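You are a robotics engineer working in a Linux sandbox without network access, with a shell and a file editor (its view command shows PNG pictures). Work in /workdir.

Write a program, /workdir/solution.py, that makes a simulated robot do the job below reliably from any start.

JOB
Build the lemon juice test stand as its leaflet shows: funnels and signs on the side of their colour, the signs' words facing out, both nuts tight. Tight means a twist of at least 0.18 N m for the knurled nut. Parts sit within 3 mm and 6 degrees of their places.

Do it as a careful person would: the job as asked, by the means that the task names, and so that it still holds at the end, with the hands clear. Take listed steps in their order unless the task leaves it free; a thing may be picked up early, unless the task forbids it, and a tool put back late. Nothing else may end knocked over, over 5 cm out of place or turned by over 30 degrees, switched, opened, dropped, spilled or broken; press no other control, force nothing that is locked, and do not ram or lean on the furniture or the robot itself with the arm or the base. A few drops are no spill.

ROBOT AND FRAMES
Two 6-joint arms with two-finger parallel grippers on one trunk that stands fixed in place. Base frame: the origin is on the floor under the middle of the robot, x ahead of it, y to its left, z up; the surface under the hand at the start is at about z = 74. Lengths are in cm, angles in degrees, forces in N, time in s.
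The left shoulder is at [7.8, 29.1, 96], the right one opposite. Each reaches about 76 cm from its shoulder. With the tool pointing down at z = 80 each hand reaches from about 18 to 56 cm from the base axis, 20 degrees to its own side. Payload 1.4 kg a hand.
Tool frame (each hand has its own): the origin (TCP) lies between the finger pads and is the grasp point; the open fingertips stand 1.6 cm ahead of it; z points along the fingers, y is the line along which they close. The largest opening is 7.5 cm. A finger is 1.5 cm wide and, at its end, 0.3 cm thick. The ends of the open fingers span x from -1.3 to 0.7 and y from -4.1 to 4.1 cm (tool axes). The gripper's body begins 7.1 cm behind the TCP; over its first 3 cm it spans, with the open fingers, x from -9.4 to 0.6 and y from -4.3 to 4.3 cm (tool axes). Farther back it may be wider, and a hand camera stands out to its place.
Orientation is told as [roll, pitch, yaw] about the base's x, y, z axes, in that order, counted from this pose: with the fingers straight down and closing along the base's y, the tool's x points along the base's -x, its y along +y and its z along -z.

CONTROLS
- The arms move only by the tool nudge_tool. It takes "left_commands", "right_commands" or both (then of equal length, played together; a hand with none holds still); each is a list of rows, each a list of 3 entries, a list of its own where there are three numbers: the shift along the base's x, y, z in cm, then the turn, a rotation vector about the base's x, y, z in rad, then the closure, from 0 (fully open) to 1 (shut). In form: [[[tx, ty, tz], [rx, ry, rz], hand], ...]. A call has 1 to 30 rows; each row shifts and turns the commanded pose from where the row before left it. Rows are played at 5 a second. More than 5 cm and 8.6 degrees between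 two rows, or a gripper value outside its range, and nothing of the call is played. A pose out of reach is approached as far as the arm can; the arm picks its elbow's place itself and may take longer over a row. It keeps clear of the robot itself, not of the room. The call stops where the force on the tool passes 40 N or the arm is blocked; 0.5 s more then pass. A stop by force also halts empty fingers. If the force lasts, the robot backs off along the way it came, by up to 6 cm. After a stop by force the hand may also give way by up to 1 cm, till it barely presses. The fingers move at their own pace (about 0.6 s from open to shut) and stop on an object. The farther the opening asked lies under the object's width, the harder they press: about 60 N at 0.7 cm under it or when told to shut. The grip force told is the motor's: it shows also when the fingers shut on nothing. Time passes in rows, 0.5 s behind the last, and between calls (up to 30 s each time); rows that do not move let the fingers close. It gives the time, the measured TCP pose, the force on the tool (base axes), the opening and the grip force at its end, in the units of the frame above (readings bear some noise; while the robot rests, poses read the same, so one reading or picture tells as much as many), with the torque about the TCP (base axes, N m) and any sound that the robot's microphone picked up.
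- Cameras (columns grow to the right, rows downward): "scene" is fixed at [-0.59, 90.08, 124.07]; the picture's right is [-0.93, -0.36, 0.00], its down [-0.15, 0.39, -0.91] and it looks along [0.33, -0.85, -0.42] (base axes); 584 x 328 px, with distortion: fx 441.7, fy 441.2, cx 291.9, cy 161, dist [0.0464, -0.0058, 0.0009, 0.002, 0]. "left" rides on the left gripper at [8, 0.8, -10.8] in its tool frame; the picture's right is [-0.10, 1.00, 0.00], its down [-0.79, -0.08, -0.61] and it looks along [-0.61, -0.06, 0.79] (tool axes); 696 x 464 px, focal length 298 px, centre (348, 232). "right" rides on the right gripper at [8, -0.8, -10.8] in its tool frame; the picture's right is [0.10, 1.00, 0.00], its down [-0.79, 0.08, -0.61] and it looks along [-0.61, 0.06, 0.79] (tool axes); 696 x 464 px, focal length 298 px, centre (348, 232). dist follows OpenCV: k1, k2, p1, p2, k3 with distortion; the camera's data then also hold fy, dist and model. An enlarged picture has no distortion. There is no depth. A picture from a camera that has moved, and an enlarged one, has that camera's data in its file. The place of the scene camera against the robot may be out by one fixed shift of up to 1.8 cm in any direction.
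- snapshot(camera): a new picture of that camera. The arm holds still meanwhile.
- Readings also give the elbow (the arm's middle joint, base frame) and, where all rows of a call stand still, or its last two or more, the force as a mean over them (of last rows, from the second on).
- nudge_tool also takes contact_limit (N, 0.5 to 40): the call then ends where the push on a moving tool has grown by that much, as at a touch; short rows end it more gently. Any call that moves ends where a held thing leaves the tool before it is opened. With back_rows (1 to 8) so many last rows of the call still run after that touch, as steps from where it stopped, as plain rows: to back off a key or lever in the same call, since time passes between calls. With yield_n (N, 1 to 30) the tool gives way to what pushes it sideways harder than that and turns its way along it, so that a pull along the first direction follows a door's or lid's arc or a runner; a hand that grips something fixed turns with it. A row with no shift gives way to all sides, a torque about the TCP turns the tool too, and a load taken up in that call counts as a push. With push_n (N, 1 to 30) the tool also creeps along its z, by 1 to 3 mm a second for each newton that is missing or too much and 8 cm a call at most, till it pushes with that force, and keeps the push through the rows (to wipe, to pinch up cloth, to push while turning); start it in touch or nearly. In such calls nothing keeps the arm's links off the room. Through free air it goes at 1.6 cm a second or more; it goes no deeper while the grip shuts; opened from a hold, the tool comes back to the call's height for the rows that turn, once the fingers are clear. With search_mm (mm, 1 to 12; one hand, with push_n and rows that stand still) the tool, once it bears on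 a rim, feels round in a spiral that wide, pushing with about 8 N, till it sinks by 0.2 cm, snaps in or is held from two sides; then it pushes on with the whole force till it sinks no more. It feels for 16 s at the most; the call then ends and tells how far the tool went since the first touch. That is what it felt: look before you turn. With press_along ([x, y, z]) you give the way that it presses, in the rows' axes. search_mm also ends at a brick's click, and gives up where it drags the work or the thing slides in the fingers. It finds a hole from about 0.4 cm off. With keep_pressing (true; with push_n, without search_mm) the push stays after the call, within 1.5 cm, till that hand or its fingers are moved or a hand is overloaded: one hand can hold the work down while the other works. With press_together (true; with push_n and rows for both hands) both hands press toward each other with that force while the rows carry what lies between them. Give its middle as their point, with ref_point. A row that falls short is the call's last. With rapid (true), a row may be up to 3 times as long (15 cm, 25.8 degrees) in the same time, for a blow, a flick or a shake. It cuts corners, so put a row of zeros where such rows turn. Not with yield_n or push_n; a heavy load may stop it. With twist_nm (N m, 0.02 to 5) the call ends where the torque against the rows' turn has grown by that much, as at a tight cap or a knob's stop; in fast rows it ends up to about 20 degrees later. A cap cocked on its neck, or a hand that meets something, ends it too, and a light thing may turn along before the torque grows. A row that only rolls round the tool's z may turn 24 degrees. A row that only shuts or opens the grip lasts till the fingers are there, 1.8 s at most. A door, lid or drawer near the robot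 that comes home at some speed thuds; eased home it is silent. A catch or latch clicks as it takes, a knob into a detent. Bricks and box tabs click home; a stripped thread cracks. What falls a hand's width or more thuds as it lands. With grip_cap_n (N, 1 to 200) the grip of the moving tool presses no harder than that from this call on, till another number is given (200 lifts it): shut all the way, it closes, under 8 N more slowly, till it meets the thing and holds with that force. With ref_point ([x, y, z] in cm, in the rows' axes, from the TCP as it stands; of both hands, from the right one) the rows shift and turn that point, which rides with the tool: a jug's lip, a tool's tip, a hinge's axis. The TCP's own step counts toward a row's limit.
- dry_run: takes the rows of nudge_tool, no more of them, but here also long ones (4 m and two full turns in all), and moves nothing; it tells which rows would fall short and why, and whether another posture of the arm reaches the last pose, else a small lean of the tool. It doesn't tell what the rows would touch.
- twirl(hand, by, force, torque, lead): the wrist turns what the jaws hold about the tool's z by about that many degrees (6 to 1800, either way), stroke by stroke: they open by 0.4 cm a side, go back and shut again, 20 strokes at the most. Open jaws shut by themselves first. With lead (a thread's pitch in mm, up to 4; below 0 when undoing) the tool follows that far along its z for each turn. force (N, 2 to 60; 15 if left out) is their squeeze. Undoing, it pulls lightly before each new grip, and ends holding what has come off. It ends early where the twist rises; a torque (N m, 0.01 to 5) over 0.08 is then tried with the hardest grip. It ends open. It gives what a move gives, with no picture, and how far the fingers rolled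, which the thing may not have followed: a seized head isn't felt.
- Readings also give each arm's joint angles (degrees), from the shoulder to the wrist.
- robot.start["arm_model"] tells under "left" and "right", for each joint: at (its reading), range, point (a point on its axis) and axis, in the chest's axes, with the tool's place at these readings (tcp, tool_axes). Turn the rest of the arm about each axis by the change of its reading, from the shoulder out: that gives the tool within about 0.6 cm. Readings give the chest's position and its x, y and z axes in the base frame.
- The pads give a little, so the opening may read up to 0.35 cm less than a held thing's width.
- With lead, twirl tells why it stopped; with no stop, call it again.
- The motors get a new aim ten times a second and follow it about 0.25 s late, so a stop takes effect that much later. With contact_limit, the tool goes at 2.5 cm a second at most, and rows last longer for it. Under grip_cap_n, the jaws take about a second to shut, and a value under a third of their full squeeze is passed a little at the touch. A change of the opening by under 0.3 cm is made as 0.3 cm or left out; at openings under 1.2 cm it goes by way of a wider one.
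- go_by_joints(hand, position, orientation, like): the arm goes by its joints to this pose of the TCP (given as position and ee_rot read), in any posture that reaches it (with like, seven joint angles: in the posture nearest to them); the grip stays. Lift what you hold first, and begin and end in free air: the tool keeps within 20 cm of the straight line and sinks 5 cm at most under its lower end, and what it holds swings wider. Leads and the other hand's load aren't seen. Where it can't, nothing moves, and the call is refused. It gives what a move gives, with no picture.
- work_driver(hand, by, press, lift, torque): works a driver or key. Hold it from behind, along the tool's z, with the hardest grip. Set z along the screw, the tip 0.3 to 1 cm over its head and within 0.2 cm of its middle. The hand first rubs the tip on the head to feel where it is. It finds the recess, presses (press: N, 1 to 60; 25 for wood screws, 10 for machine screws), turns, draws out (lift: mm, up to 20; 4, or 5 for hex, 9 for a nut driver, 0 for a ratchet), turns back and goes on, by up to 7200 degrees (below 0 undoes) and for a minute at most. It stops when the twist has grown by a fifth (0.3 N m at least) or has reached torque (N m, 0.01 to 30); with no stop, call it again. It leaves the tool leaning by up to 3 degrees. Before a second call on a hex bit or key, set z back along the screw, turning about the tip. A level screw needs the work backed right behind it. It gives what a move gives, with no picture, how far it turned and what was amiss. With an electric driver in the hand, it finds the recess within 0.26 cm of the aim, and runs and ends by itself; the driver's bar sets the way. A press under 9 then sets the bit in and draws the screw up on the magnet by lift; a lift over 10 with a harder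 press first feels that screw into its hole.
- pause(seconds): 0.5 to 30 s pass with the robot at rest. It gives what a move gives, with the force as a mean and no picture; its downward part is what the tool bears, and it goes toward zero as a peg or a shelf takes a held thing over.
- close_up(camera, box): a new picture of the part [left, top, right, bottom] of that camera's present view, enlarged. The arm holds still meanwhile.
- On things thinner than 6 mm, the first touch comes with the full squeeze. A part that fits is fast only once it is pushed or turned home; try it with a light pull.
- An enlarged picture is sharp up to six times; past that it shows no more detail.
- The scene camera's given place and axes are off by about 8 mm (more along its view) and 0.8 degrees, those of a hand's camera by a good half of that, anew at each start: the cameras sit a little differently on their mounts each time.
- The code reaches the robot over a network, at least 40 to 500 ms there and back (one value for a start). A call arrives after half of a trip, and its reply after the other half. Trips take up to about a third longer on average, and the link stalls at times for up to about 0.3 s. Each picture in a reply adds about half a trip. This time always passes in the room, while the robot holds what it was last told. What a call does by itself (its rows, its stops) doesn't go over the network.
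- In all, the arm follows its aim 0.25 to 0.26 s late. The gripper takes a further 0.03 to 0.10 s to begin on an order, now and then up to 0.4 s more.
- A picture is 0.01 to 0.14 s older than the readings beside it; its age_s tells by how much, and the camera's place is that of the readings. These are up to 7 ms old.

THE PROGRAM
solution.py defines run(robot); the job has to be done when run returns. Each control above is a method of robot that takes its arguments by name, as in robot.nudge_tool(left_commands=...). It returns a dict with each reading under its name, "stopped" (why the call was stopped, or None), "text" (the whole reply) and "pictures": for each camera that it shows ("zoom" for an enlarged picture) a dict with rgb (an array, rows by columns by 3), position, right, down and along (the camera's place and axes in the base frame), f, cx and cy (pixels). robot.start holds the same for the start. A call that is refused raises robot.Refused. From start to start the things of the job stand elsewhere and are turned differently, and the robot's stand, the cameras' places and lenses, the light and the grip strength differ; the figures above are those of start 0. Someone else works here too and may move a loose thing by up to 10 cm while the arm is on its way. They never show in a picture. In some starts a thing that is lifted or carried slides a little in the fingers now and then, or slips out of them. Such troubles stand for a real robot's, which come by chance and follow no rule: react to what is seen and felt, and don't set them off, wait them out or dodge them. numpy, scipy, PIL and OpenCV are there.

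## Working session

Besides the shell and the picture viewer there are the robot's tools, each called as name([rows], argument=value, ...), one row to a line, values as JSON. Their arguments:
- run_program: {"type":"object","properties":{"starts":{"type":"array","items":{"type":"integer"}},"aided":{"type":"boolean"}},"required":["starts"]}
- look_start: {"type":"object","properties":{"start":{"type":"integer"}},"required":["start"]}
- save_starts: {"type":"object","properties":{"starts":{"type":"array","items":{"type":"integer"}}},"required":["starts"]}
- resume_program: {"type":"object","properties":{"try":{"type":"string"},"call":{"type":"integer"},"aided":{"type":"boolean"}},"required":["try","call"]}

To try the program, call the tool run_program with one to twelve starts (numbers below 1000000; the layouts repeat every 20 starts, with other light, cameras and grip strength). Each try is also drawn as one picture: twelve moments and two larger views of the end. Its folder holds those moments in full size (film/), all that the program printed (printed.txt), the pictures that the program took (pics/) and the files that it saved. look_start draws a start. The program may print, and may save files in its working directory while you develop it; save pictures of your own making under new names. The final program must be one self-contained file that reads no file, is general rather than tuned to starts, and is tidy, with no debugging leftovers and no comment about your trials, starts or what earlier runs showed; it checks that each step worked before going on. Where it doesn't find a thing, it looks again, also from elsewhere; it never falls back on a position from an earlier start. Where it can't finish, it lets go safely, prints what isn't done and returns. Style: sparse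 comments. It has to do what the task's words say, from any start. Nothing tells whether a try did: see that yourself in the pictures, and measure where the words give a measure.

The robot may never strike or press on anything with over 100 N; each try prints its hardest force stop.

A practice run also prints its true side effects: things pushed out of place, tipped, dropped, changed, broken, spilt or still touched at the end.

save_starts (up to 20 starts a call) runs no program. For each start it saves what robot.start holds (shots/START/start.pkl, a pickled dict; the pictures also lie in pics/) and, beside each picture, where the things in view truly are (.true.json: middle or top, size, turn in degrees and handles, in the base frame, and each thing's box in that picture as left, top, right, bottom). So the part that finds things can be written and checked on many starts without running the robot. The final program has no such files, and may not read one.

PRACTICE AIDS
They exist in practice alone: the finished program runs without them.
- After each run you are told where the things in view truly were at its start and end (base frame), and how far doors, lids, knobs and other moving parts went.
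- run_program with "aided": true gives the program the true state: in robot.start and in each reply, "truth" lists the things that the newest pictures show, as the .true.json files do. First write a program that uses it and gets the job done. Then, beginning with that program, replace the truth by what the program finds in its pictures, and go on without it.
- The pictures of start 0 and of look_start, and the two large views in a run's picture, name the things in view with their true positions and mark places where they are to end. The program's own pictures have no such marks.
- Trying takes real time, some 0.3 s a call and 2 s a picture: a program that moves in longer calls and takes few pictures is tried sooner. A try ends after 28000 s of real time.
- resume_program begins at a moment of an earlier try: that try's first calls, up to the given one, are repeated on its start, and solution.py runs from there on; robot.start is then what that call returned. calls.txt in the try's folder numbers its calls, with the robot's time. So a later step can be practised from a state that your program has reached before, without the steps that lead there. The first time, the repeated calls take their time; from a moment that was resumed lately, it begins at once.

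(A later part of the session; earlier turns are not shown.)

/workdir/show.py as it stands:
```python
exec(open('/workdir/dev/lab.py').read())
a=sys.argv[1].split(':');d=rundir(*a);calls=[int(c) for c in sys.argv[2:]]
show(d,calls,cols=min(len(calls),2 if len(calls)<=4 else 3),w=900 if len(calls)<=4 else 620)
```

```bash
cd /workdir && awk '/CK .* funnel1/,0' runs/048_start110/say.txt | grep -a "TROUBLE\|found again\|^[0-9]\|DROP" | cut -c1-210 | head -40; ls runs/048_start110 | grep "^p\(99\|100\|101\)" | tr '\n' ' '; python3 show.py 48:110 964 968 984 996 1003 1005
```

```text
1837.0 963 blue funnel [('pick', 'right', 63, [ 64.04, -22.19])), ('seat', 'right', 63, [55.51, 17.9 ]))]
1855.1 972 blue funnel [('table', 'right', 59, [35., 18.])), ('pick', 'left', 21, [35., 18.])), ('seat', 'left', 21, [55.51, 17.9 ]))]
1876.3 981 blue funnel [('pick', 'left', 21, [35.46, 18.55])), ('seat', 'left', 21, [55.51, 17.9 ]))]
1894.8 990 blue funnel [('seat', 'left', 21, [55.51, 17.9 ]))]
    DROP blue funnel [36.44 17.84 84.58]
    TROUBLE the blue funnel has slipped out
    found again blue funnel 0.77 [31.96 14.92 76.87] 58
    found again blue funnel 0.78 [31.87 14.88 77.15] 59
    found again blue funnel 0.42 [55.11 17.61 76.82] 173
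    found again blue funnel 0.89 [28.98 16.77 79.12] 119
2055.7 1042 blue funnel [('pick', 'right', 119, [26.98, 18.03])), ('air', 'left', 28, [32.57, -2.17])), ('seat', 'left', 28, [55.51, 17.9 ]))]
    TROUBLE the blue funnel is not where it was
    found again blue funnel 0.96 [28.93 16.8  79.12] 121
2137.6 1059 blue funnel [('pick', 'right', 107, [26.95, 17.98])), ('air', 'left', 35, [33.62, -0.48])), ('seat', 'left', 35, [55.51, 17.9 ]))]
    TROUBLE the blue funnel is not where it was
    found again blue funnel 0.93 [28.97 16.82 79.08] 122
2224.2 1078 blue funnel [('pick', 'right', 107, [26.99, 18.  ])), ('air', 'left', 28, [38.87, -1.94])), ('seat', 'left', 28, [55.51, 17.9 ]))]
    TROUBLE the blue funnel is not where it was
    found again blue funnel 0.92 [28.91 16.86 79.15] 121
2306.3 1095 blue funnel [('pick', 'right', 109, [26.94, 18.04])), ('air', 'left', 35, [33.49, -0.98])), ('seat', 'left', 35, [55.51, 17.9 ]))]
    TROUBLE the blue funnel is not where it was
    found again blue funnel 0.9 [28.85 16.83 79.2 ] 121
2393.8 1114 blue funnel [('pick', 'right', 93, [26.86, 18.01])), ('air', 'left', 35, [33.55, -0.47])), ('seat', 'left', 35, [55.51, 17.9 ]))]
    TROUBLE the blue funnel is not where it was
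    found again blue funnel 0.93 [28.91 16.83 79.19] 121
2483.3 1133 blue funnel [('pick', 'left', 121, [26.92, 18.01])), ('air', 'right', 63, [30.57,  1.34])), ('seat', 'right', 63, [55.51, 17.9 ]))]
    TROUBLE the blue funnel is not where it was
    found again blue funnel 0.94 [28.92 16.85 79.16] 121
2552.1 1148 blue funnel [('pick', 'left', 106, [26.94, 18.04])), ('air', 'right', 63, [31.03,  1.19])), ('seat', 'right', 63, [55.51, 17.9 ]))]
    TROUBLE the blue funnel is not where it was
    found again blue funnel 0.97 [28.93 16.82 79.15] 121
2620.6 1163 blue funnel [('pick', 'left', 121, [26.94, 18.  ])), ('air', 'right', 63, [30.53,  1.31])), ('seat', 'right', 63, [55.51, 17.9 ]))]
    TROUBLE the blue funnel is not where it was
    found again blue funnel 0.92 [28.86 16.83 79.21] 121
2689.7 1178 blue funnel [('pick', 'left', 106, [26.87, 18.01])), ('air', 'right', 63, [38.82,  1.17])), ('seat', 'right', 63, [55.51, 17.9 ]))]
    TROUBLE the blue funnel is not where it was
    found again blue funnel 0.94 [28.96 16.86 79.13] 121
2759.0 1193 blue funnel [('pick', 'right', 95, [26.99, 18.04])), ('air', 'left', 35, [33.62, -0.48])), ('seat', 'left', 35, [55.51, 17.9 ]))]
    TROUBLE the blue funnel is not where it was
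    found again blue funnel 0.91 [28.91 16.85 79.21] 121
p1001.png p1003.png p1005.png p1007.png p1009.png p101.png p1011.png p1013.png p1015.png p1017.png p1019.png p995.png p997.png p999.png [ WARN:0@0.676] global loadsave.cpp:275 findDecoder imread_('/workdir/runs/048_start110/p964.png'): can't open/read file: check file path/integrity
[ WARN:0@0.678] global loadsave.cpp:275 findDecoder imread_('/workdir/runs/048_start110/p968.png'): can't open/read file: check file path/integrity
[ WARN:0@0.679] global loadsave.cpp:275 findDecoder imread_('/workdir/runs/048_start110/p984.png'): can't open/read file: check file path/integrity
[ WARN:0@0.680] global loadsave.cpp:275 findDecoder imread_('/workdir/runs/048_start110/p996.png'): can't open/read file: check file path/integrity
Traceback (most recent call last):
  File "/workdir/show.py", line 3, in <module>
    show(d,calls,cols=min(len(calls),2 if len(calls)<=4 else 3),w=900 if len(calls)<=4 else 620)
    ~~~~^^^^^^^^^^^^^^^^^^^^^^^^^^^^^^^^^^^^^^^^^^^^^^^^^^^^^^^^^^^^^^^^^^^^^^^^^^^^^^^^^^^^^^^^
  File "<string>", line 74, in show
  File "/workdir/mont.py", line 6, in mont
    h=int(w*464/696);s=min(w/im.shape[1],h/im.shape[0]);im=cv2.resize(im,None,fx=s,fy=s,interpolation=cv2.INTER_AREA if s<1 else cv2.INTER_CUBIC)
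                             ^^^^^^^^
AttributeError: 'NoneType' object has no attribute 'shape'
```

```bash
cd /workdir && wc -l src/*.py && cat src/j_hands.py
```

```text
   162 src/a_geom.py
   320 src/b_arm.py
   215 src/c_shapes.py
   182 src/d_vision.py
   150 src/e_room.py
   104 src/f_calib.py
   270 src/g_find.py
   309 src/h_plan.py
    87 src/i_survey.py
   448 src/j_hands.py
   277 src/k_job.py
  2524 total
# ---------------------------------------------------------------- taking and placing

GRIP_FORCE = dict(sign=25, glass=14, post=30, bridge=30, nut=25, funnel=30, sieve=25, cone=20)
# How far a part is inside what takes it.
DEPTH = dict(sign=1.0, glass=0.7, post=1.6, bridge=2.2, nut=0.4, funnel=2.4, sieve=1.0, cone=2.8)
# How far off a part's heading may be thought, where it shows little.
DOUBT = dict(sieve=25, cone=9)
# For each try at a seat: how far to aim beyond it, as the camera looks, and how far to swing the part's ends.
ASIDE = ((0.05, 0), (0.03, 0), (0.15, 0), (0.03, 0), (-0.09, 0), (0.03, 0.1), (0.03, -0.1), (0.25, 0), (-0.19, 0))


def in_the_way(room, *parts):
    held = [s for arm in room.arms if arm.load and arm.load[0] not in parts for s in arm.load[0].solids(arm.tool @ arm.load[1])]
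    return room.solids(parts) + held


def fit_resting(room, part, views, sideways=0.3, turning=1.5, guess=None, vertical=0.12):
    shape, guess = part.shape, part.shape.levelled(part.pose if guess is None else guess)
    angles = np.array([0.4, 0.4, turning])
    if lean_of(guess) > 1:
        levers = [norm(np.delete(apply(inv(shape.middle), shape.corners), axis, 1)).max() for axis in (X, Y, Z)]
        angles = np.maximum(np.minimum(np.degrees(sideways / np.array(levers)), 10), [0, 0, turning])
    spread = spread_in(guess @ shape.middle, guess, np.r_[0, 0, 0, angles * [1, 1, shape.period > 0]])
    spread[:3, :3] = np.diag([sideways, sideways, vertical])
    fit = Fit(shape, guess, spread, views, in_the_way(room, part))
    say('    see', part.name, round(fit.match, 2), round(fit.weakest, 2), fit.count, step_to(guess, fit.pose)) #dev
    return fit


def fit_held(room, arm, views, looseness=1.0):
    """Updates how the part lies in the hand, trying also whether it has slid."""
    part, held = arm.load
    tool, others = arm.tool, in_the_way(room, part)

    def fit_within(*sigmas):
        return Fit(part.shape, tool @ held, spread_in(tool, tool @ held, np.array(sigmas)), views, others)

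    fit = fit_within(*looseness * np.array([0.12, 0.04, 0.12, 0.8, 1.5, 0.8]))
    for sigmas in ((0.5, 0.08, 0.6, 1.5, 4.5, 1.5), (0.7, 0.12, 0.9, 3, 14, 3)):
        slid = fit_within(*sigmas)
        if slid.worth > fit.worth + 0.12 * fit.good:
            fit = slid
            fit.slid = True #dev
        if fit.good:
            arm.load = part, inv(tool) @ fit.pose
            break
    say('    held', part.name, round(fit.match, 2), round(fit.weakest, 2), fit.count, step_to(held, inv(tool) @ fit.pose), 'SLID' * hasattr(fit, 'slid')) #dev
    return fit


def look_at_held(room, arm, looseness=1.0):
    return fit_held(room, arm, [room.look(arm, corners_of(arm.load[0], arm.tool @ arm.load[1]))], looseness)


def close_on(arm, part, grasp, pose):
    held = inv(arm.tool) @ pose
    arm.grip(0, GRIP_FORCE[part.kind])
    say('    width', arm.width) #dev
    if not max(grasp.width - 0.6, 0.4 * grasp.width) < arm.width < grasp.width + 0.4:
        arm.grip(grasp.opening)
        arm.line(arm.tool @ shift(z=-BACK_OFF))
        raise Trouble(f"the fingers missed the {part.name}")
    arm.load, arm.grasp = (part, shift(y=-(held @ grasp.pose)[1, 3]) @ held), grasp


def look_round(room, part, place, closely=False):
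    """Pictures of a place from three sides, keeping clear of all that may lie about it."""
    arm = min(room.arms, key=lambda arm: (bool(arm.load), -arm.side * place[Y]))
    column = drum((13, 0), (13, max(corners_of(part)[:, 2].max() - TABLE, 5)))
    views, fixtures = [], room.fixtures
    room.fixtures = fixtures + [(column, standing(*part.pose[:2, 3]))]
    try:
        room.park(arm.mate)
        q = room.viewpoints(arm, place, (24, 50) if closely else (32, 58), 4000, partner=True)
        eyes = (arm.tool_at(q) @ arm.mount)[:, :3, 3]
        sight = place - eyes
        slope = np.degrees(np.arcsin(-sight[:, 2] / norm(sight)))
        cost = np.abs(slope - 60) + norm(sight) + 60 * ~Eye(shift(*place)).sees(eyes, room.solids([part]))
        for bearing in np.array([-45, 0, 45]) * arm.side:
            turned_off = np.abs(np.degrees(np.arctan2(sight[:, 1], sight[:, 0])) - bearing)
            for k in np.argsort(cost + turned_off)[:3]:
                with contextlib.suppress(Trouble):
                    room.travel(arm, q[k])
                    size = norm(part.shape.body - part.shape.middle[:3, 3]).max() + 2.5
                    views.append(room.look(arm, place + size * np.vstack([np.eye(3), -np.eye(3)]) if closely else None))
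                    break
            cost = cost + 40 * (norm(eyes - eyes[k]) < 8) if len(q) else cost
    finally:
        room.fixtures = fixtures
    return views


def likeliest(room, part, views, guesses):
    """The best score, for colour, edges and firm rest, that the part gets at a guess or anywhere else, and the pose."""
    shape, votes = part.shape, colour_votes(room, part, views)

    def rated(guess, least_colour=-1.0):
        fit = fit_resting(room, part, views, 0.4, DOUBT.get(part.kind, 2), guess, 0.3)
        colour, skin = max(votes(apply(fit.pose, shape.body)).mean(), least_colour), apply(fit.pose, shape.skin)
        low = skin[:, 2].min() - TABLE
        afloat = max(-low, min(low, *(solid.gap(T, skin, 3).min() for solid, T in room.solids([part]))))
        score = 0.5 * colour + fit.worth * min(1, fit.count / 60) - 0.3 * np.clip(afloat - 0.35, 0, 1)
        say('      like', round(colour, 2), round(afloat, 2), round(score, 2), (fit.pose @ shape.middle)[:3, 3], round(lean_of(fit.pose))) #dev
        return score, shape.levelled(fit.pose)

    anyhow = tumbled(votes, shape, room.table, 8)
    lying = [laid_down(shape, T) for T in anyhow if corners_of(part, T)[:, 2].min() < TABLE + 1.5]
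    found = [rated(T, 0.3) for T in guesses] + [rated(T) for T in tumbled(votes, shape, room.table, 3, True) + anyhow + lying]
    score, pose = max(found, key=lambda option: option[0])
    found += [rated(T) for T in (pose, overturned(shape, pose), laid_down(shape, pose), laid_down(shape, overturned(shape, pose)))]
    return max(found, key=lambda option: option[0] + 0.05 * (lean_of(option[1]) < 1))


def find_again(room, part, *guesses):
    """Seeks a part, however it may lie: round its last place, then all over the table. Gives the wide views of it."""
    front, _, right, left = room.table
    last, guesses = np.r_[(part.pose @ part.shape.middle)[:2, 3], TABLE + 3], [part.pose, *guesses]
    elsewhere, found = grid((front + 12, front + 40), np.linspace(right + 20, left - 20, 3), [TABLE + 3]), []
    for place in [last, *sorted(elsewhere, key=lambda place: norm(place - last))]:
        views = look_round(room, part, place)
        score, pose = likeliest(room, part, views, guesses) if views else (0, None)
        if score > 0.6:
            close = look_round(room, part, (pose @ part.shape.middle)[:3, 3], closely=True) or views
            score, pose = likeliest(room, part, close, [pose])
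            found.append((score, pose, views, close))
            say('    found again', part.name, round(score, 2), (pose @ part.shape.middle)[:3, 3], round(lean_of(pose))); truth(part.kind) #dev
            if score > 0.87:
                break
    score, pose, views, close = max(found, key=lambda option: option[0], default=(0, None, None, None))
    if score < 0.75:
        raise Lost(f"the {part.name} is not to be found")
    if norm(step_to(part.pose, pose)) > 10 or lean_of(pose) > 6:
        part.keyed = part.kind not in ("sign", "cone")
    if part.kind == "sign" and not part.keyed:
        pose, part.keyed = read_sign(room, max(close, key=lambda view: abs(apply(inv(pose), view.eye)[Y])), pose)
    part.pose = part.shape.levelled(overturned(part.shape, pose) if part.kind == "bridge" and lean_of(pose) > 90 else pose)
    return views


def pick(room, arm, part, grasp):
    """Takes the part and lifts it, unless a closer look calls for another plan."""
    room.park(arm.mate)
    arm.opening = grasp.opening
    room.travel(arm, arm.joints(part.pose @ grasp.pose @ shift(z=-BACK_OFF)))
    view = room.look(arm, np.vstack([corners_of(part, shift(d, d) @ part.pose) for d in (-0.7, 0.7)]))
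    fit = fit_resting(room, part, [view], 0.4, 3 if part.keyed and part.kind == "cone" else DOUBT.get(part.kind, 3))
    if not fit.good:
        raise Astray(f"the {part.name} is not where it was")
    pose = fit.pose
    if part.kind == "sign":
        pose, read = read_sign(room, view, pose)
        part.keyed |= read
    change = step_to(part.pose, pose)
    part.pose = part.shape.levelled(pose)
    if norm(change[3:]) > (6 if lean_of(part.pose) < 1 else 15) or norm(change[:3]) > 1.2:
        return
    tool = part.pose @ grasp.pose
    arm.follow(np.vstack([arm.straight(A, B) for A, B in ((arm.tool, tool @ shift(z=-3)), (tool @ shift(z=-3), tool))]), 1.0)
    say('    came', step_to(arm.tool, tool)) #dev
    arm.settle(tool)
    if np.ptp(corners_of(part)[:, 2]) < 0.9:
        arm.sink(arm.tool[2, 3] - tool[2, 3] + 0.4, np.eye(4))
        say('    touched', step_to(arm.tool, tool)) #dev
    close_on(arm, part, grasp, part.pose)
    look_at_held(room, arm)
    arm.line(shift(z=lift_for(part)) @ arm.tool)
    look_at_held(room, arm, 0.6)


def hand_over(room, part, taker, grasp, pose):
    giver = taker.mate
    room.park(taker)
    room.travel(giver, giver.joints(pose @ inv(giver.load[1])))
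    look_at_held(room, giver, 0.7)
    pose, taker.opening = giver.tool @ giver.load[1], grasp.opening
    room.travel(taker, taker.joints(pose @ grasp.pose @ shift(z=-STAND_OFF)))
    try:
        for back, doubt in ((3.5, 0.5), (1.5, 0.15), (0, 0.1)):
            view = room.look(taker, np.vstack([corners_of(part, shift(d, d, d) @ pose) for d in (-doubt, doubt)]))
            view.hands = hand_solids(taker.tool, taker.width) + hand_solids(pose @ inv(giver.load[1]), giver.width)
            fit = Fit(part.shape, pose, doubt * np.array([1, 1, 1, 4, 4, 4]), [view])
            say('    offered', round(fit.match, 2), round(fit.weakest, 2), fit.count, step_to(pose, fit.pose)) #dev
            if fit.match < 0.47 and back > 1:
                raise Trouble(f"the {part.name} can't be made out in the other hand")
            pose = fit.pose if fit.match > 0.47 else pose
            taker.line(pose @ grasp.pose @ shift(z=-back), 0.8)
            say('    came', step_to(taker.tool, pose @ grasp.pose @ shift(z=-back))) #dev
        close_on(taker, part, grasp, pose)
    except Trouble:
        taker.line(pose @ grasp.pose @ shift(z=-STAND_OFF))
        raise
    giver.load = None
    giver.grip(giver.grasp.opening)
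    giver.line(giver.tool @ shift(z=-STAND_OFF))
    look_at_held(room, taker, 1.5)


def show_to_mate(room, arm):
    """Shows the other hand what the part's outline leaves open: a cone's square socket, or a sign's words."""
    (part, held), viewer = arm.load, arm.mate
    found = meeting(room, part, arm, Grasp(inv(held), arm.grasp.opening, arm.grasp.width), PEEKS[part.kind])
    if not found:
        raise Trouble(f"the {part.name} can't be brought into view")
    pose, peek = found
    part.setbacks += [(arm, pose @ inv(held)), (viewer, pose @ peek.pose)]
    room.park(viewer)
    room.travel(arm, arm.joints(pose @ inv(held)))
    look_at_held(room, arm, 0.7)
    pose = arm.tool @ arm.load[1]
    room.travel(viewer, viewer.joints(pose @ peek.pose))
    view = room.look(viewer, np.vstack([corners_of(part, shift(d, d, d) @ pose) for d in (-1, 1)]))
    pose = Fit(part.shape, pose, [0.6, 0.6, 0.6, 2, 2, 2], [view]).pose
    if part.kind == "sign":
        proper, part.keyed = read_sign(room, view, pose)
    else:
        options = pose @ turn(Z, [0, 30, 60])
        matches = [Fit(SHAPES["socket"], T, [0.04] * 3 + [1.5] * 3, [view], search=False).match for T in options]
        say('    socket', np.array(matches)) #dev
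        proper, part.keyed = options[np.argmax(matches)], max(matches) > sorted(matches)[1] + 0.2
    arm.load = part, arm.load[1] @ inv(pose) @ proper


def let_go(room, arm, goal):
    part, held = arm.load
    arm.relax()
    part.pose, arm.load = upright(arm.tool @ held), None
    arm.grip(arm.grasp.opening)
    arm.line(arm.tool @ shift(z=-BACK_OFF))
    settled = shift(z=goal[2, 3] - part.pose[2, 3]) @ part.pose
    view = room.look(arm, np.vstack([corners_of(part), corners_of(part, settled)]))
    fit = max((fit_resting(room, part, [view], guess=T) for T in (settled, part.pose)), key=lambda fit: fit.worth)
    if not fit.good:
        raise Astray(f"the {part.name} has not stayed where it was put")
    part.pose = read_sign(room, view, fit.pose)[0] if part.kind == "sign" else fit.pose


def fit_support(room, support, views, shape=None, apart=(), looseness=1.0):
    guess = upright(support.pose) if looseness >= 1 else support.pose
    fit = Fit(shape or support.shape, guess, np.array([0.25, 0.25, 0.2, 0.6, 0.6, 0.7]) * looseness, views,
              in_the_way(room, support, *apart))
    say('    base', support.name, round(fit.match, 2), round(fit.weakest, 2), fit.count, step_to(support.pose, fit.pose)) #dev
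    if fit.good:
        support.pose = fit.pose
    return fit


def aim(room, arm, seat, yaw, looseness=0.3):
    """Looks at the held part and its seat together; gives the pose that the part is to have."""
    part, held = arm.load
    if part.kind == "bridge":
        posts = [seat.below("post", s) for s in (-1, 1)]
        views = [room.look(arm)] + [room.look(arm, apply(post.pose, ring(3, POST_TOP))) for post in posts]
        fit_held(room, arm, views, looseness)
        fit = fit_support(room, seat.support, views, SHAPES["frame"], posts, max(looseness, 0.4))
    else:
        views = [room.look(arm)] if seat.support.kind in ("slab", "bridge") else []
        views.append(room.look(arm, np.vstack([corners_of(part, arm.tool @ held), corners_of(part, seat.pose())])))
        fit_held(room, arm, views[-1:], looseness)
        fit = fit_support(room, seat.support, views, looseness=max(looseness, 0.4))
    if looseness > 1 and not fit.good:
        raise Amiss(f"the {seat.support.name} can't be made out")
    return seat.pose() @ turn(Z, yaw)


def insert(room, arm, seat, goal):
    """Lowers the held part into its seat; after a miss it aims anew, and later a little aside."""
    part = arm.load[0]
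    depth, yaw = DEPTH[part.kind], yaw_of(inv(seat.pose()) @ goal)
    radius, entered = part.shape.radius if part.shape.period else 0.1, min(0.4, depth / 2)

    def tool_for(height):
        return shift(z=height) @ goal @ inv(arm.load[1])

    def height():
        return (arm.tool @ arm.load[1])[2, 3] - goal[2, 3]

    def askew():
        return step_to(arm.tool @ arm.load[1], goal)[5] * bool(part.shape.period)

    def press_home():
        arm.line(moved(arm.tool @ arm.load[1], [0, 0, -height() - 0.2, 0, 0, askew()]) @ inv(arm.load[1]), 0.6, free=False)
        say('    down', step_to(goal, arm.tool @ arm.load[1])) #dev
        if height() > 0.15:
            arm.wiggle(3, arm.load[1])

    room.park(arm.mate)
    room.travel(arm, arm.joints(tool_for(depth + 1.4)))
    beyond = 0.0
    for attempt, (ahead, twist) in enumerate(ASIDE):
        if attempt % 3 == 0:
            arm.line(tool_for(depth + 1.4), 0.6, free=False)
            goal = aim(room, arm, seat, yaw, 1.5)
        arm.line(tool_for(depth + 0.35), 0.8, free=not attempt)
        say('    came', step_to(goal, arm.tool @ arm.load[1])) #dev
        arm.trim(shift(z=depth) @ goal, arm.load[1], 0.07, 3, radius)
        goal = aim(room, arm, seat, yaw)
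        sight = goal[:3, 3] + [0, 0, depth] - (arm.tool @ arm.mount)[:3, 3]
        sight /= norm(sight[:2])
        target = moved(goal, [*(ahead + beyond) * sight[:2], depth - 0.05, 0, 0, np.degrees(twist / max(radius, 2))])
        arm.trim(target, arm.load[1], radius=radius)
        if height() > depth + 0.6:
            arm.sink(height() - depth - 0.25, arm.load[1])
            arm.trim(target, arm.load[1], tries=4, radius=radius)
        arm.sink(height() - depth + 0.6, arm.load[1])
        say('    probe', depth, step_to(goal, arm.tool @ arm.load[1])) #dev
        if height() > depth - entered:
            arm.wiggle(2.5, arm.load[1])
            say('    wiggle', step_to(goal, arm.tool @ arm.load[1])) #dev
        if height() < depth - entered:
            press_home()
        goal = aim(room, arm, seat, yaw)
        say('    seen', step_to(goal, arm.tool @ arm.load[1]), round(beyond, 2)) #dev
        truth(part.kind) #dev
        if height() < (0.8 if part.kind == "post" else min(0.3, depth / 2.5)):
            if part.kind in ("funnel", "sieve") and abs(askew()) > 2:
                press_home()
            return
        # A part that stands on the rim has a known height, which tells how far along the line of sight it is.
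        if abs(height() - depth) < 0.25:
            beyond = float(np.clip(0.8 * (height() - depth) / min(sight[Z], -0.3), -0.25, 0.35))
        arm.line(shift(z=depth + 0.8 - height()) @ arm.tool, 0.5, free=False)
    raise Amiss(f"the {part.name} does not go in")


def set_down(room, arm, pose):
    room.park(arm.mate)
    room.travel(arm, arm.joints(shift(z=2.5) @ pose @ inv(arm.load[1])))
    look_at_held(room, arm, 0.7)
    arm.line(shift(z=0.3) @ pose @ inv(arm.load[1]), 0.7)
    arm.line(shift(z=-0.3) @ pose @ inv(arm.load[1]), 0.5, free=False)
    say('    set', step_to(pose, arm.tool @ arm.load[1])) #dev
    let_go(room, arm, pose)


# ---------------------------------------------------------------- the nuts

PITCH, THREAD, NUT_OPENING, TIGHTENING = 0.1, 0.6, 5.4, 0.35


def widest_sweep(room, nut):
    """The arm, the hold and the headings with which a nut can be turned farthest at a stroke."""
    headings, options = np.arange(-140, 141, 10.0), []
    for arm, tilt, bend in itertools.product(room.arms, range(0, 50, 7), (41, 48, 55)):
        hold = pinch(0, 0, 0.55, 1.0, 0, tilt)
        able = np.ones(len(headings), bool)
        for height in (3.0, -THREAD):
            q = arm.joints(standing(*nut.pose[:2, 3], nut.pose[2, 3] + height, headings) @ hold)
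            able &= leeway(q) > 4
        able &= q[:, 2] > bend + 5
        able[able] = room.clearance(arm, q[able], NUT_OPENING, without=[nut]) > 1 if able.any() else False
        labels, count = ndimage.label(able)
        for run in (headings[labels == k + 1] for k in range(count)):
            span = min(np.ptp(run), 180)
            options.append((span - 1.5 * tilt + 3 * bend, arm, hold, run.mean() + span / 2, span))
    options = [option for option in options if option[4] >= 30]
    if not options:
        raise NoWay("the nut is out of reach")
    return max(options, key=lambda option: option[0])[1:]


def swing(arm, nut, hold, start, end, speed, press=0.0, **options):
    """Swings the hand round the nut's axis; gives the heading reached and the reply."""
    headings = np.linspace(start, end, int(abs(end - start) / 4) + 2)
    heights = nut.pose[2, 3] + np.minimum(headings - start, 0) * PITCH / 360
    path = arm.timed(arm.joints(standing(*nut.pose[:2, 3], heights, headings) @ hold)[1:], speed)
    push = np.array([arm.bracing(np.array([0, 0, -press]), np.eye(4), q) for q in path])
    reply = arm.send(arm.with_lead(path) + push, **options)
    return end + wrap(yaw_of(arm.tool @ inv(hold)) - end), reply


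def screw_on(room, seat):
    """Runs a nut down its stud stroke by stroke, then tightens it."""
    nut = seat.part
    arm, hold, start, span = widest_sweep(room, nut)

    def gap():
        views = [room.look(arm), room.look(arm, corners_of(nut))]
        fit_support(room, seat.support, views)
        fit = fit_resting(room, nut, views[1:])
        if not fit.good or norm(step_to(seat.pose(), fit.pose)[:2]) > 0.7:
            raise Trouble("the nut is not on its stud")
        nut.pose = upright(fit.pose)
        truth('nut') #dev
        return step_to(seat.pose(), nut.pose)[Z] + THREAD

    def come():
        arm.opening = NUT_OPENING
        room.travel(arm, arm.joints(standing(*nut.pose[:3, 3] + [0, 0, 3], start) @ hold))
        gap()
        arm.line(standing(*nut.pose[:3, 3], start) @ hold)

    def grip(force):
        for _ in range(3):
            tool = standing(*nut.pose[:3, 3], start) @ hold
            say('   off', step_to(arm.tool, tool), arm.q[2].round()) #dev
            if norm(step_to(arm.tool, tool)[:3]) > 0.3:
                arm.settle(tool)
            arm.grip(0, force)
            if abs(arm.width - 2.4) < 0.3:
                return
            say('   MISSED', arm.width) #dev
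            arm.grip(NUT_OPENING)
            arm.line(shift(z=3) @ arm.tool)
            come()
        raise Trouble("the fingers miss the nut")

    def stroke(left):
        """Turns the nut and swings back; tells if it met a stop."""
        force, speed = (28, 3) if left < 0.15 else (15, 5)
        grip(force)
        heading, reply = swing(arm, nut, hold, start, start - span, speed, 1.5 * (left > THREAD - 0.15), twist_nm=0.2)
        if not reply["stopped"]:
            idling.append(reply[arm.name + "_torque"][Z])
        say('   stroke', round(start - heading), arm.width, reply[arm.name + '_torque']) #dev
        arm.relax()
        arm.grip(NUT_OPENING)
        nut.pose = shift(z=(heading - start) * PITCH / 360) @ nut.pose
        swing(arm, nut, hold, heading, start, 5)
        return bool(reply["stopped"])

    def tighten():
        """Turns in short steps till the wrist reads enough more than it did while the nut ran free."""
        grip(60)
        heading, torque = start, 0
        while torque < TIGHTENING and heading > start - span + 6:
            _, reply = swing(arm, nut, hold, heading, heading - 6, 1.5)
            heading -= 6
            torque = reply[arm.name + "_torque"][Z] - np.median(idling)
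            say('   tighten', start - heading, round(torque, 2), arm.width); truth('nut') #dev
        arm.relax()
        arm.grip(NUT_OPENING)
        return torque >= TIGHTENING

    idling = [0.1]
    room.park(arm.mate)
    come()
    for count in range(int(360 * 10 / span)):
        if count % 3 == 0:
            left = gap()
            say('   gap', left) #dev
        if stroke(left - count % 3 * span * PITCH / 360) and gap() < 0.15:
            if tighten():
                arm.line(shift(z=3) @ arm.tool)
                return
            swing(arm, nut, hold, yaw_of(arm.tool @ inv(hold)), start, 5)
    raise Trouble("the nut does not get tight")
```

```bash
cd /workdir && cat src/g_find.py
```

```text
# ---------------------------------------------------------------- finding things by colour

ANY = 9.0
# Ranges of log red/green, log blue/green and log green, each less that of the table's wood.
COLOURS = dict(
    table=((-0.05, 0.07), (-0.12, 0.07), (-ANY, ANY)),
    red=((0.35, ANY), (-0.15, ANY), (-ANY, ANY)),
    blue=((-ANY, -0.3), (0.45, ANY), (-ANY, ANY)),
    cone=((-ANY, -0.03), (-ANY, -0.4), (-ANY, ANY)),
    nut=((-0.12, 0.45), (-ANY, -0.14), (-ANY, ANY)),
    bridge=((0.03, 0.26), (0.02, 0.28), (-1.3, -0.15)),
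    post=((0.08, 0.32), (-0.12, 0.24), (-ANY, -0.5)),
    sieve=((-0.27, -0.1), (0.2, 0.45), (-0.9, ANY)),
    slab=((-0.27, -0.1), (0.2, 0.45), (-0.9, ANY)),
    glass=((-0.24, -0.025), (0.05, 0.4), (-0.8, ANY)))
COLOURS["rack"] = COLOURS["table"]
RACK_SIGNS, RACK_POSTS = (4.4, -3.15, 1.4), (3.6, 2.65, 0.4)


def likeness(tint, colour):
    low, high = np.array(COLOURS[colour], np.float32).T
    return np.clip(0.5 + (np.minimum(tint - low, high - tint) / np.float32([0.03, 0.04, 0.2])).min(-1), 0, 1)


def wood_of(views):
    points = grid(np.arange(36, 62, 1.5), np.arange(-42, 52, 1.5), [TABLE])
    tints = []
    for view in views:
        uv = view.project(points)
        tints.append(chroma(sample(view.rgb, uv[view.inside(uv) & view.sees(points, view.hands, 0.5)])))
    return np.median(np.vstack(tints), 0)


def uncovered(view, solids, area=None):
    """1 where the picture shows none of the solids, none of the hands and nothing beyond the area."""
    mask = np.ones(view.rgb.shape[:2], np.uint8)
    if area:
        v, u = np.indices(mask.shape)
        rays = np.dstack([u - view.centre[0], v - view.centre[1], np.full(u.shape, view.f)]) @ view.pose[:3, :3].T
        x, y, _ = (view.eye + rays * (TABLE - view.eye[2]) / np.minimum(rays[..., 2:], -1)).transpose(2, 0, 1)
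        mask[(x < area[0]) | (x > area[1]) | (y < area[2]) | (y > area[3])] = 0
    for solid, T in view.hands + solids:
        corners = apply(T, solid.corners)
        if apply(view.inverse, corners)[:, 2].max() > 1:
            cv2.fillConvexPoly(mask, cv2.convexHull(view.project(corners).round().astype(np.int32)), 0)
    mask[[0, -1]] = mask[:, [0, -1]] = 0
    return cv2.erode(mask, np.ones((5, 5))).astype(np.float32)


class Poll:
    """Asks the views that have a point in sight whether they see a colour there."""

    def __init__(self, views, colour, solids, area=None):
        self.views, self.maps = views, []
        for view in views:
            mask = uncovered(view, solids, area)
            self.maps.append(np.dstack([likeness(chroma(view.smooth()) - view.arm.wood, colour) * mask, mask]))

    def __call__(self, points):
        """The share of the views that do, and the number of views."""
        both = sum(sample(m, np.clip(v.project(points), -9, 999)) for v, m in zip(self.views, self.maps))
        return both[..., 0] / (both[..., 1] + 0.05), both[..., 1]

    def share(self, points):
        share, seen = self(points)
        return (share * seen).sum() / seen.sum() if seen.sum() >= 3 else np.nan


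def peaks(poll, spots, area, solids, count, apart):
    """The likeliest places (score, x, y) in an area for a thing with these spots of colour."""
    xs, ys = np.arange(area[0], area[1], 0.5), np.arange(area[2], area[3], 0.5)
    cells = grid(xs, ys, [TABLE])
    likely = poll(cells[:, None] + spots[::len(spots) // 3 + 1])[0].mean(1) > 0.15
    score = np.zeros(len(cells))
    if likely.any():
        share, seen = poll(cells[likely, None] + spots)
        score[likely] = (share.mean(1) - 0.5 * share.std(1)) * (seen.mean(1) > 0.7)
    for solid, T in solids:
        score[solid.distance(apply(inv(T), cells + [0, 0, 1])) < 0.6] = 0
    score = ndimage.gaussian_filter(score.reshape(len(xs), len(ys)), 1).ravel()
    found = []
    for _ in range(count):
        near = norm(cells - cells[score.argmax()]) < apart
        top = np.maximum(score - 0.85 * score.max(), 0) * near + 1e-12
        found.append((score.max(), *(top @ cells[:, :2] / top.sum())))
        score[near] = 0
    return found


def share_seen(view, shape, pose, solids):
    points = apply(pose, shape.outline(apply(inv(pose), view.eye))[::3, :3])
    return (view.inside(view.project(points)) & view.sees(points, view.hands + solids)).mean()


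def best_views(views, shape, pose, solids, count):
    return sorted(views, key=lambda view: -share_seen(view, shape, pose, solids) ** 3 * view.scale(pose[:3, 3]))[:count]


def tab_yaw(poll, pose):
    yaws = np.arange(0, 360, 3.0)
    tab = grid((-0.4, 0.4), (-5.0, -5.8), [4.9])
    share, body = (poll(apply(standing(*pose[:3, 3], yaws), tab * [wide, 1, 1]))[0] for wide in (1, 4))
    return yaws[ndimage.gaussian_filter1d(share.mean(1) - 0.4 * body.mean(1), 1.5, mode="wrap").argmax()]


def find_bridge(views, area, solids):
    xs, ys = np.arange(area[0], area[1], 0.4), np.arange(area[2], area[3], 0.4)
    cells = grid(xs, ys, [TABLE + BRIDGE_TOP])
    share, _ = Poll(views, "bridge", solids)(cells)
    labels, count = ndimage.label(ndimage.binary_opening(share.reshape(len(xs), len(ys)) > 0.5, iterations=2))
    labels, _ = ndimage.label(ndimage.binary_dilation(labels, iterations=5))
    inside = labels.ravel() * (share > 0.5)
    if not count or np.bincount(inside)[1:].max() < 300:
        return None
    points = cells[inside == np.bincount(inside)[1:].argmax() + 1, :2]
    middle, size, angle = cv2.minAreaRect(points.astype(np.float32))
    guess = standing(*middle, TABLE, angle + 90 * (size[1] > size[0]))
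    fit = Fit(SHAPES["bridge"], guess, [0.5, 0.5, 0.05, 0, 0, 2], best_views(views, SHAPES["bridge"], guess, solids, 3), solids)
    return fit.pose if fit.match > 0.25 else None


def find_rack(views, area, solids):
    spots = grid([0], (-1.5, 0, 1.5), (3.0, 5.6))
    found = [peaks(Poll(views, colour, solids), spots, area, solids, 3, 5) for colour in ("red", "blue")]
    best = None
    for red, blue in itertools.product(*found):
        between = np.subtract(blue[1:], red[1:])
        if min(red[0], blue[0]) > 0.15 and abs(norm(between) - 2 * RACK_SIGNS[0]) < 2.5:
            guess = standing(*np.add(red[1:], blue[1:]) / 2, TABLE, np.degrees(np.arctan2(*between[::-1])))
            guess = guess @ shift(y=-RACK_SIGNS[1])
            shape = joined(("rack", np.zeros(3)), *((kind, T[:3, 3]) for kind, _, T in rack_seats()))
            fit = Fit(shape, guess, [0.6, 0.8, 0.05, 0, 0, 5], best_views(views, shape, guess, solids, 4), solids)
            if fit.match > (best.match if best else 0.2):
                best = fit
    return best and best.pose


def rack_seats():
    return [(kind, colour, shift(s * x, y, z))
            for kind, colours, (x, y, z) in (("sign", ("red", "blue"), RACK_SIGNS), ("post", (None, None), RACK_POSTS))
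            for s, colour in zip((-1, 1), colours)]


def find_table(views):
    """The table's bounds: front, back, right and left."""
    xs, ys = np.arange(10, 115, 0.5), np.arange(-80, 85, 0.5)
    share, _ = Poll(views, "table", [])(grid(xs, ys, [TABLE]))
    wood = ndimage.binary_opening(share.reshape(len(xs), len(ys)) > 0.45, iterations=2)
    rows, columns = xs[wood.sum(1) > 50], ys[wood.sum(0) > 30]
    return rows.min(), rows.max(), columns.min(), columns.max()


def find_leaflet(views, slab):
    """The leaflet's stand, found by its white lower edge on the wood."""
    solids = Part("slab", slab).solids()
    paper, wood = Poll(views, "slab", solids), Poll(views, "table", solids)
    rim = [(y, 0.6) for y in range(-20, 21, 4)] + [(y, up) for y in (-20.3, 20.3) for up in (3, 6)]
    beside = [(y, -0.7) for y in range(-20, 21, 4)] + [(y, up) for y in (-22, 22) for up in (0.5, 2, 4)]
    rim, beside = (np.array([on_leaflet(*place) for place in places]) for places in (rim, beside))
    best = grid(slab[0, 3] + np.arange(6, 32), slab[1, 3] + np.arange(-24, 25, 2), np.arange(-24, 25, 4))
    for _ in range(2):
        poses = standing(best[:, 0], best[:, 1], TABLE, best[:, 2])
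        score = paper(apply(poses, rim))[0].mean(1) + wood(apply(poses, beside))[0].mean(1)
        best = best[score.argmax()] + grid(np.arange(-1, 1.1, 0.25), np.arange(-3, 3.1, 0.5), np.arange(-4, 5))
    guess, shape = poses[score.argmax()], SHAPES["leaflet"]
    say('leaflet', score.max()) #dev
    return Fit(shape, guess, [0.4, 0.7, 0.1, 0, 0.7, 1], best_views(views, shape, guess, solids, 4), solids).pose


def find_loose(views, part, area, table, solids, count=1):
    """Poses at which upright parts like this one stand on the table."""
    shape, poses = part.shape, []
    poll = Poll(views, part.colour, solids, table if part.kind == "glass" else None)
    for score, x, y in peaks(poll, shape.spots, area, solids, count + 2, 1.6 * shape.radius):
        guess = standing(x, y)
        if part.kind == "funnel":
            guess = standing(x, y, TABLE, tab_yaw(poll, guess))
        spread = [0.35, 0.35, 0.03, 0, 0, dict(funnel=4, cone=10).get(part.kind, 0)]
        fit = Fit(shape, guess, spread, best_views(views, shape, guess, solids, 3), solids)
        say('      cand', part.name, round(score, 2), round(fit.match, 2), round(fit.weakest, 2), fit.count, fit.pose[:2, 3]) #dev
        if score > 0.35 and fit.match > 0.27 and score + fit.match > 0.85:
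            poses.append((score + fit.match, fit.pose))
    return [pose for _, pose in sorted(poses, key=lambda found: -found[0])[:count]]



def look_alike(colour, other):
    a, b = np.array(COLOURS[colour]), np.array(COLOURS[other])
    return (np.maximum(a[:, 0], b[:, 0]) < np.minimum(a[:, 1], b[:, 1])).all() and other != "rack"


def colour_votes(room, part, views):
    """A score for points: 1 where all views show the part's colour, below 0 where they show bare table."""
    twins = [p for p in room.parts if not look_alike(part.colour, p.colour)] + [part]
    area = np.add(room.table, (1, -1, 1, -1)).tolist() if look_alike(part.colour, "slab") else None
    maps = []
    for view in views:
        like = likeness(chroma(view.smooth()) - view.arm.wood, part.colour)
        maps.append(like * uncovered(view, room.solids(twins) + room.fixtures, area)
                    - 0.5 * (1 - like) * uncovered(view, room.solids([part])))
    return lambda points: sum(sample(m, np.clip(v.project(points), -9, 999)) for v, m in zip(views, maps)) / len(views)


def tumbled(votes, shape, table, count, standing_up=False):
    """Unlike poses, in any attitude or standing on the table, at which a shape gathers the most votes."""
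    rng = np.random.default_rng(0)
    heights = [shape.height / 2] if standing_up else np.arange(0.4, 21, 1.0)
    cells = grid(np.arange(table[0] - 2, table[1], 0.8), np.arange(table[2], table[3], 0.8), np.add(TABLE, heights))
    weights = np.maximum(votes(cells) - 0.25, 0).astype(float) ** 3
    if not weights.any():
        return []
    free = np.array([1, 1, 0, 0, 0, 1] if standing_up else [1] * 6)
    poses = shift(*cells[rng.choice(len(cells), 500 if standing_up else 1500, p=weights / weights.sum())].T)
    poses[:, :3, :3] = Rotation.from_quat(rng.normal(size=(len(poses), 4)) * [*free[3:], 1]).as_matrix()
    body, scores = apply(inv(shape.middle), shape.body), np.full(len(poses), -np.inf)
    for size in np.geomspace(1, 0.1, 60):
        steps = rng.normal(size=(len(poses), 6)) * size * rng.random((len(poses), 1)) * free
        tried = shift(*(poses[:, :3, 3] + 0.3 * norm(body).max() * steps[:, :3]).T)
        tried[:, :3, :3] = Rotation.from_rotvec(0.5 * steps[:, 3:]).as_matrix() @ poses[:, :3, :3]
        height = apply(tried, body)[..., 2].min(1) - TABLE - 0.1
        tried[:, 2, 3] -= np.minimum(height, 0)
        score = votes(apply(tried, body)).mean(1) - 0.01 * np.clip(height, 0, 2)
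        poses[score > scores], scores = tried[score > scores], np.maximum(score, scores)
    found = []
    while len(found) < count and scores.max() > 0.15:
        best = poses[scores.argmax()]
        found.append(best @ inv(shape.middle))
        along = (poses[:, :3, :3] * best[:3, :3]).sum(1) > 0.9
        scores[(norm(poses[:, :3, 3] - best[:3, 3]) < 2) & along[:, Z] & (along[:, X] | (shape.period < 180))] = 0
    return found


def overturned(shape, pose):
    return pose @ shape.middle @ turn(X, 180) @ inv(shape.middle)


def laid_down(shape, pose):
    """The nearest pose at which a shape lies on the table with one of its sides."""
    normals = Solid(shape.corners).planes[:, :3] @ pose[:3, :3].T
    side = normals[normals[:, 2].argmin()]
    axis = np.cross(side, [0, 0, -1])
    tip = axis / max(norm(axis), 1e-9) * np.degrees(np.arccos(min(-side[2], 1)))
    pose = moved(pose @ shape.middle, np.r_[0, 0, 0, tip]) @ inv(shape.middle)
    return shift(z=TABLE - apply(pose, shape.corners)[:, 2].min()) @ pose


LEGIBLE = 0.07
SIGN_TURNS = SHAPES["sign"].middle @ turn(Y, [0, 0, 180, 180]) @ turn(Z, [0, 180, 0, 180]) @ inv(SHAPES["sign"].middle)


def read_sign(room, view, pose):
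    """Of a sign's four like poses the one that agrees with the face in view, and whether that face has the words."""
    image, eye = view.smooth().min(-1), apply(inv(pose), view.eye)

    def line(T, low, high):
        return apply(T, grid(np.arange(-2.0, 2.01, 0.05), [-0.2], np.linspace(low, high, 6)))

    def strokes(points):
        rows = sample(image, view.project(points)).reshape(-1, 6)
        return np.median(np.abs(rows - ndimage.gaussian_filter1d(rows, 6, axis=0))) / (rows.mean() + 25)

    opaque, words = room.solids([p for p in room.parts if p.kind in ("sign", "glass")]) + view.hands, line(pose, 3.1, 3.8)
    if abs(eye[Y]) < 0.3 * norm(eye) or (view.inside(view.project(words)) & view.sees(words, opaque)).mean() < 0.7:
        return pose, False
    scores = [strokes(line(T, 3.1, 3.8)) - strokes(line(T, 0.8, 1.5)) if apply(inv(T), view.eye)[Y] < 0 else LEGIBLE
              for T in pose @ SIGN_TURNS]
    say('    words', np.array(scores).round(3).tolist()) #dev
    return pose @ SIGN_TURNS[np.argmax(scores)], max(scores) > LEGIBLE
```

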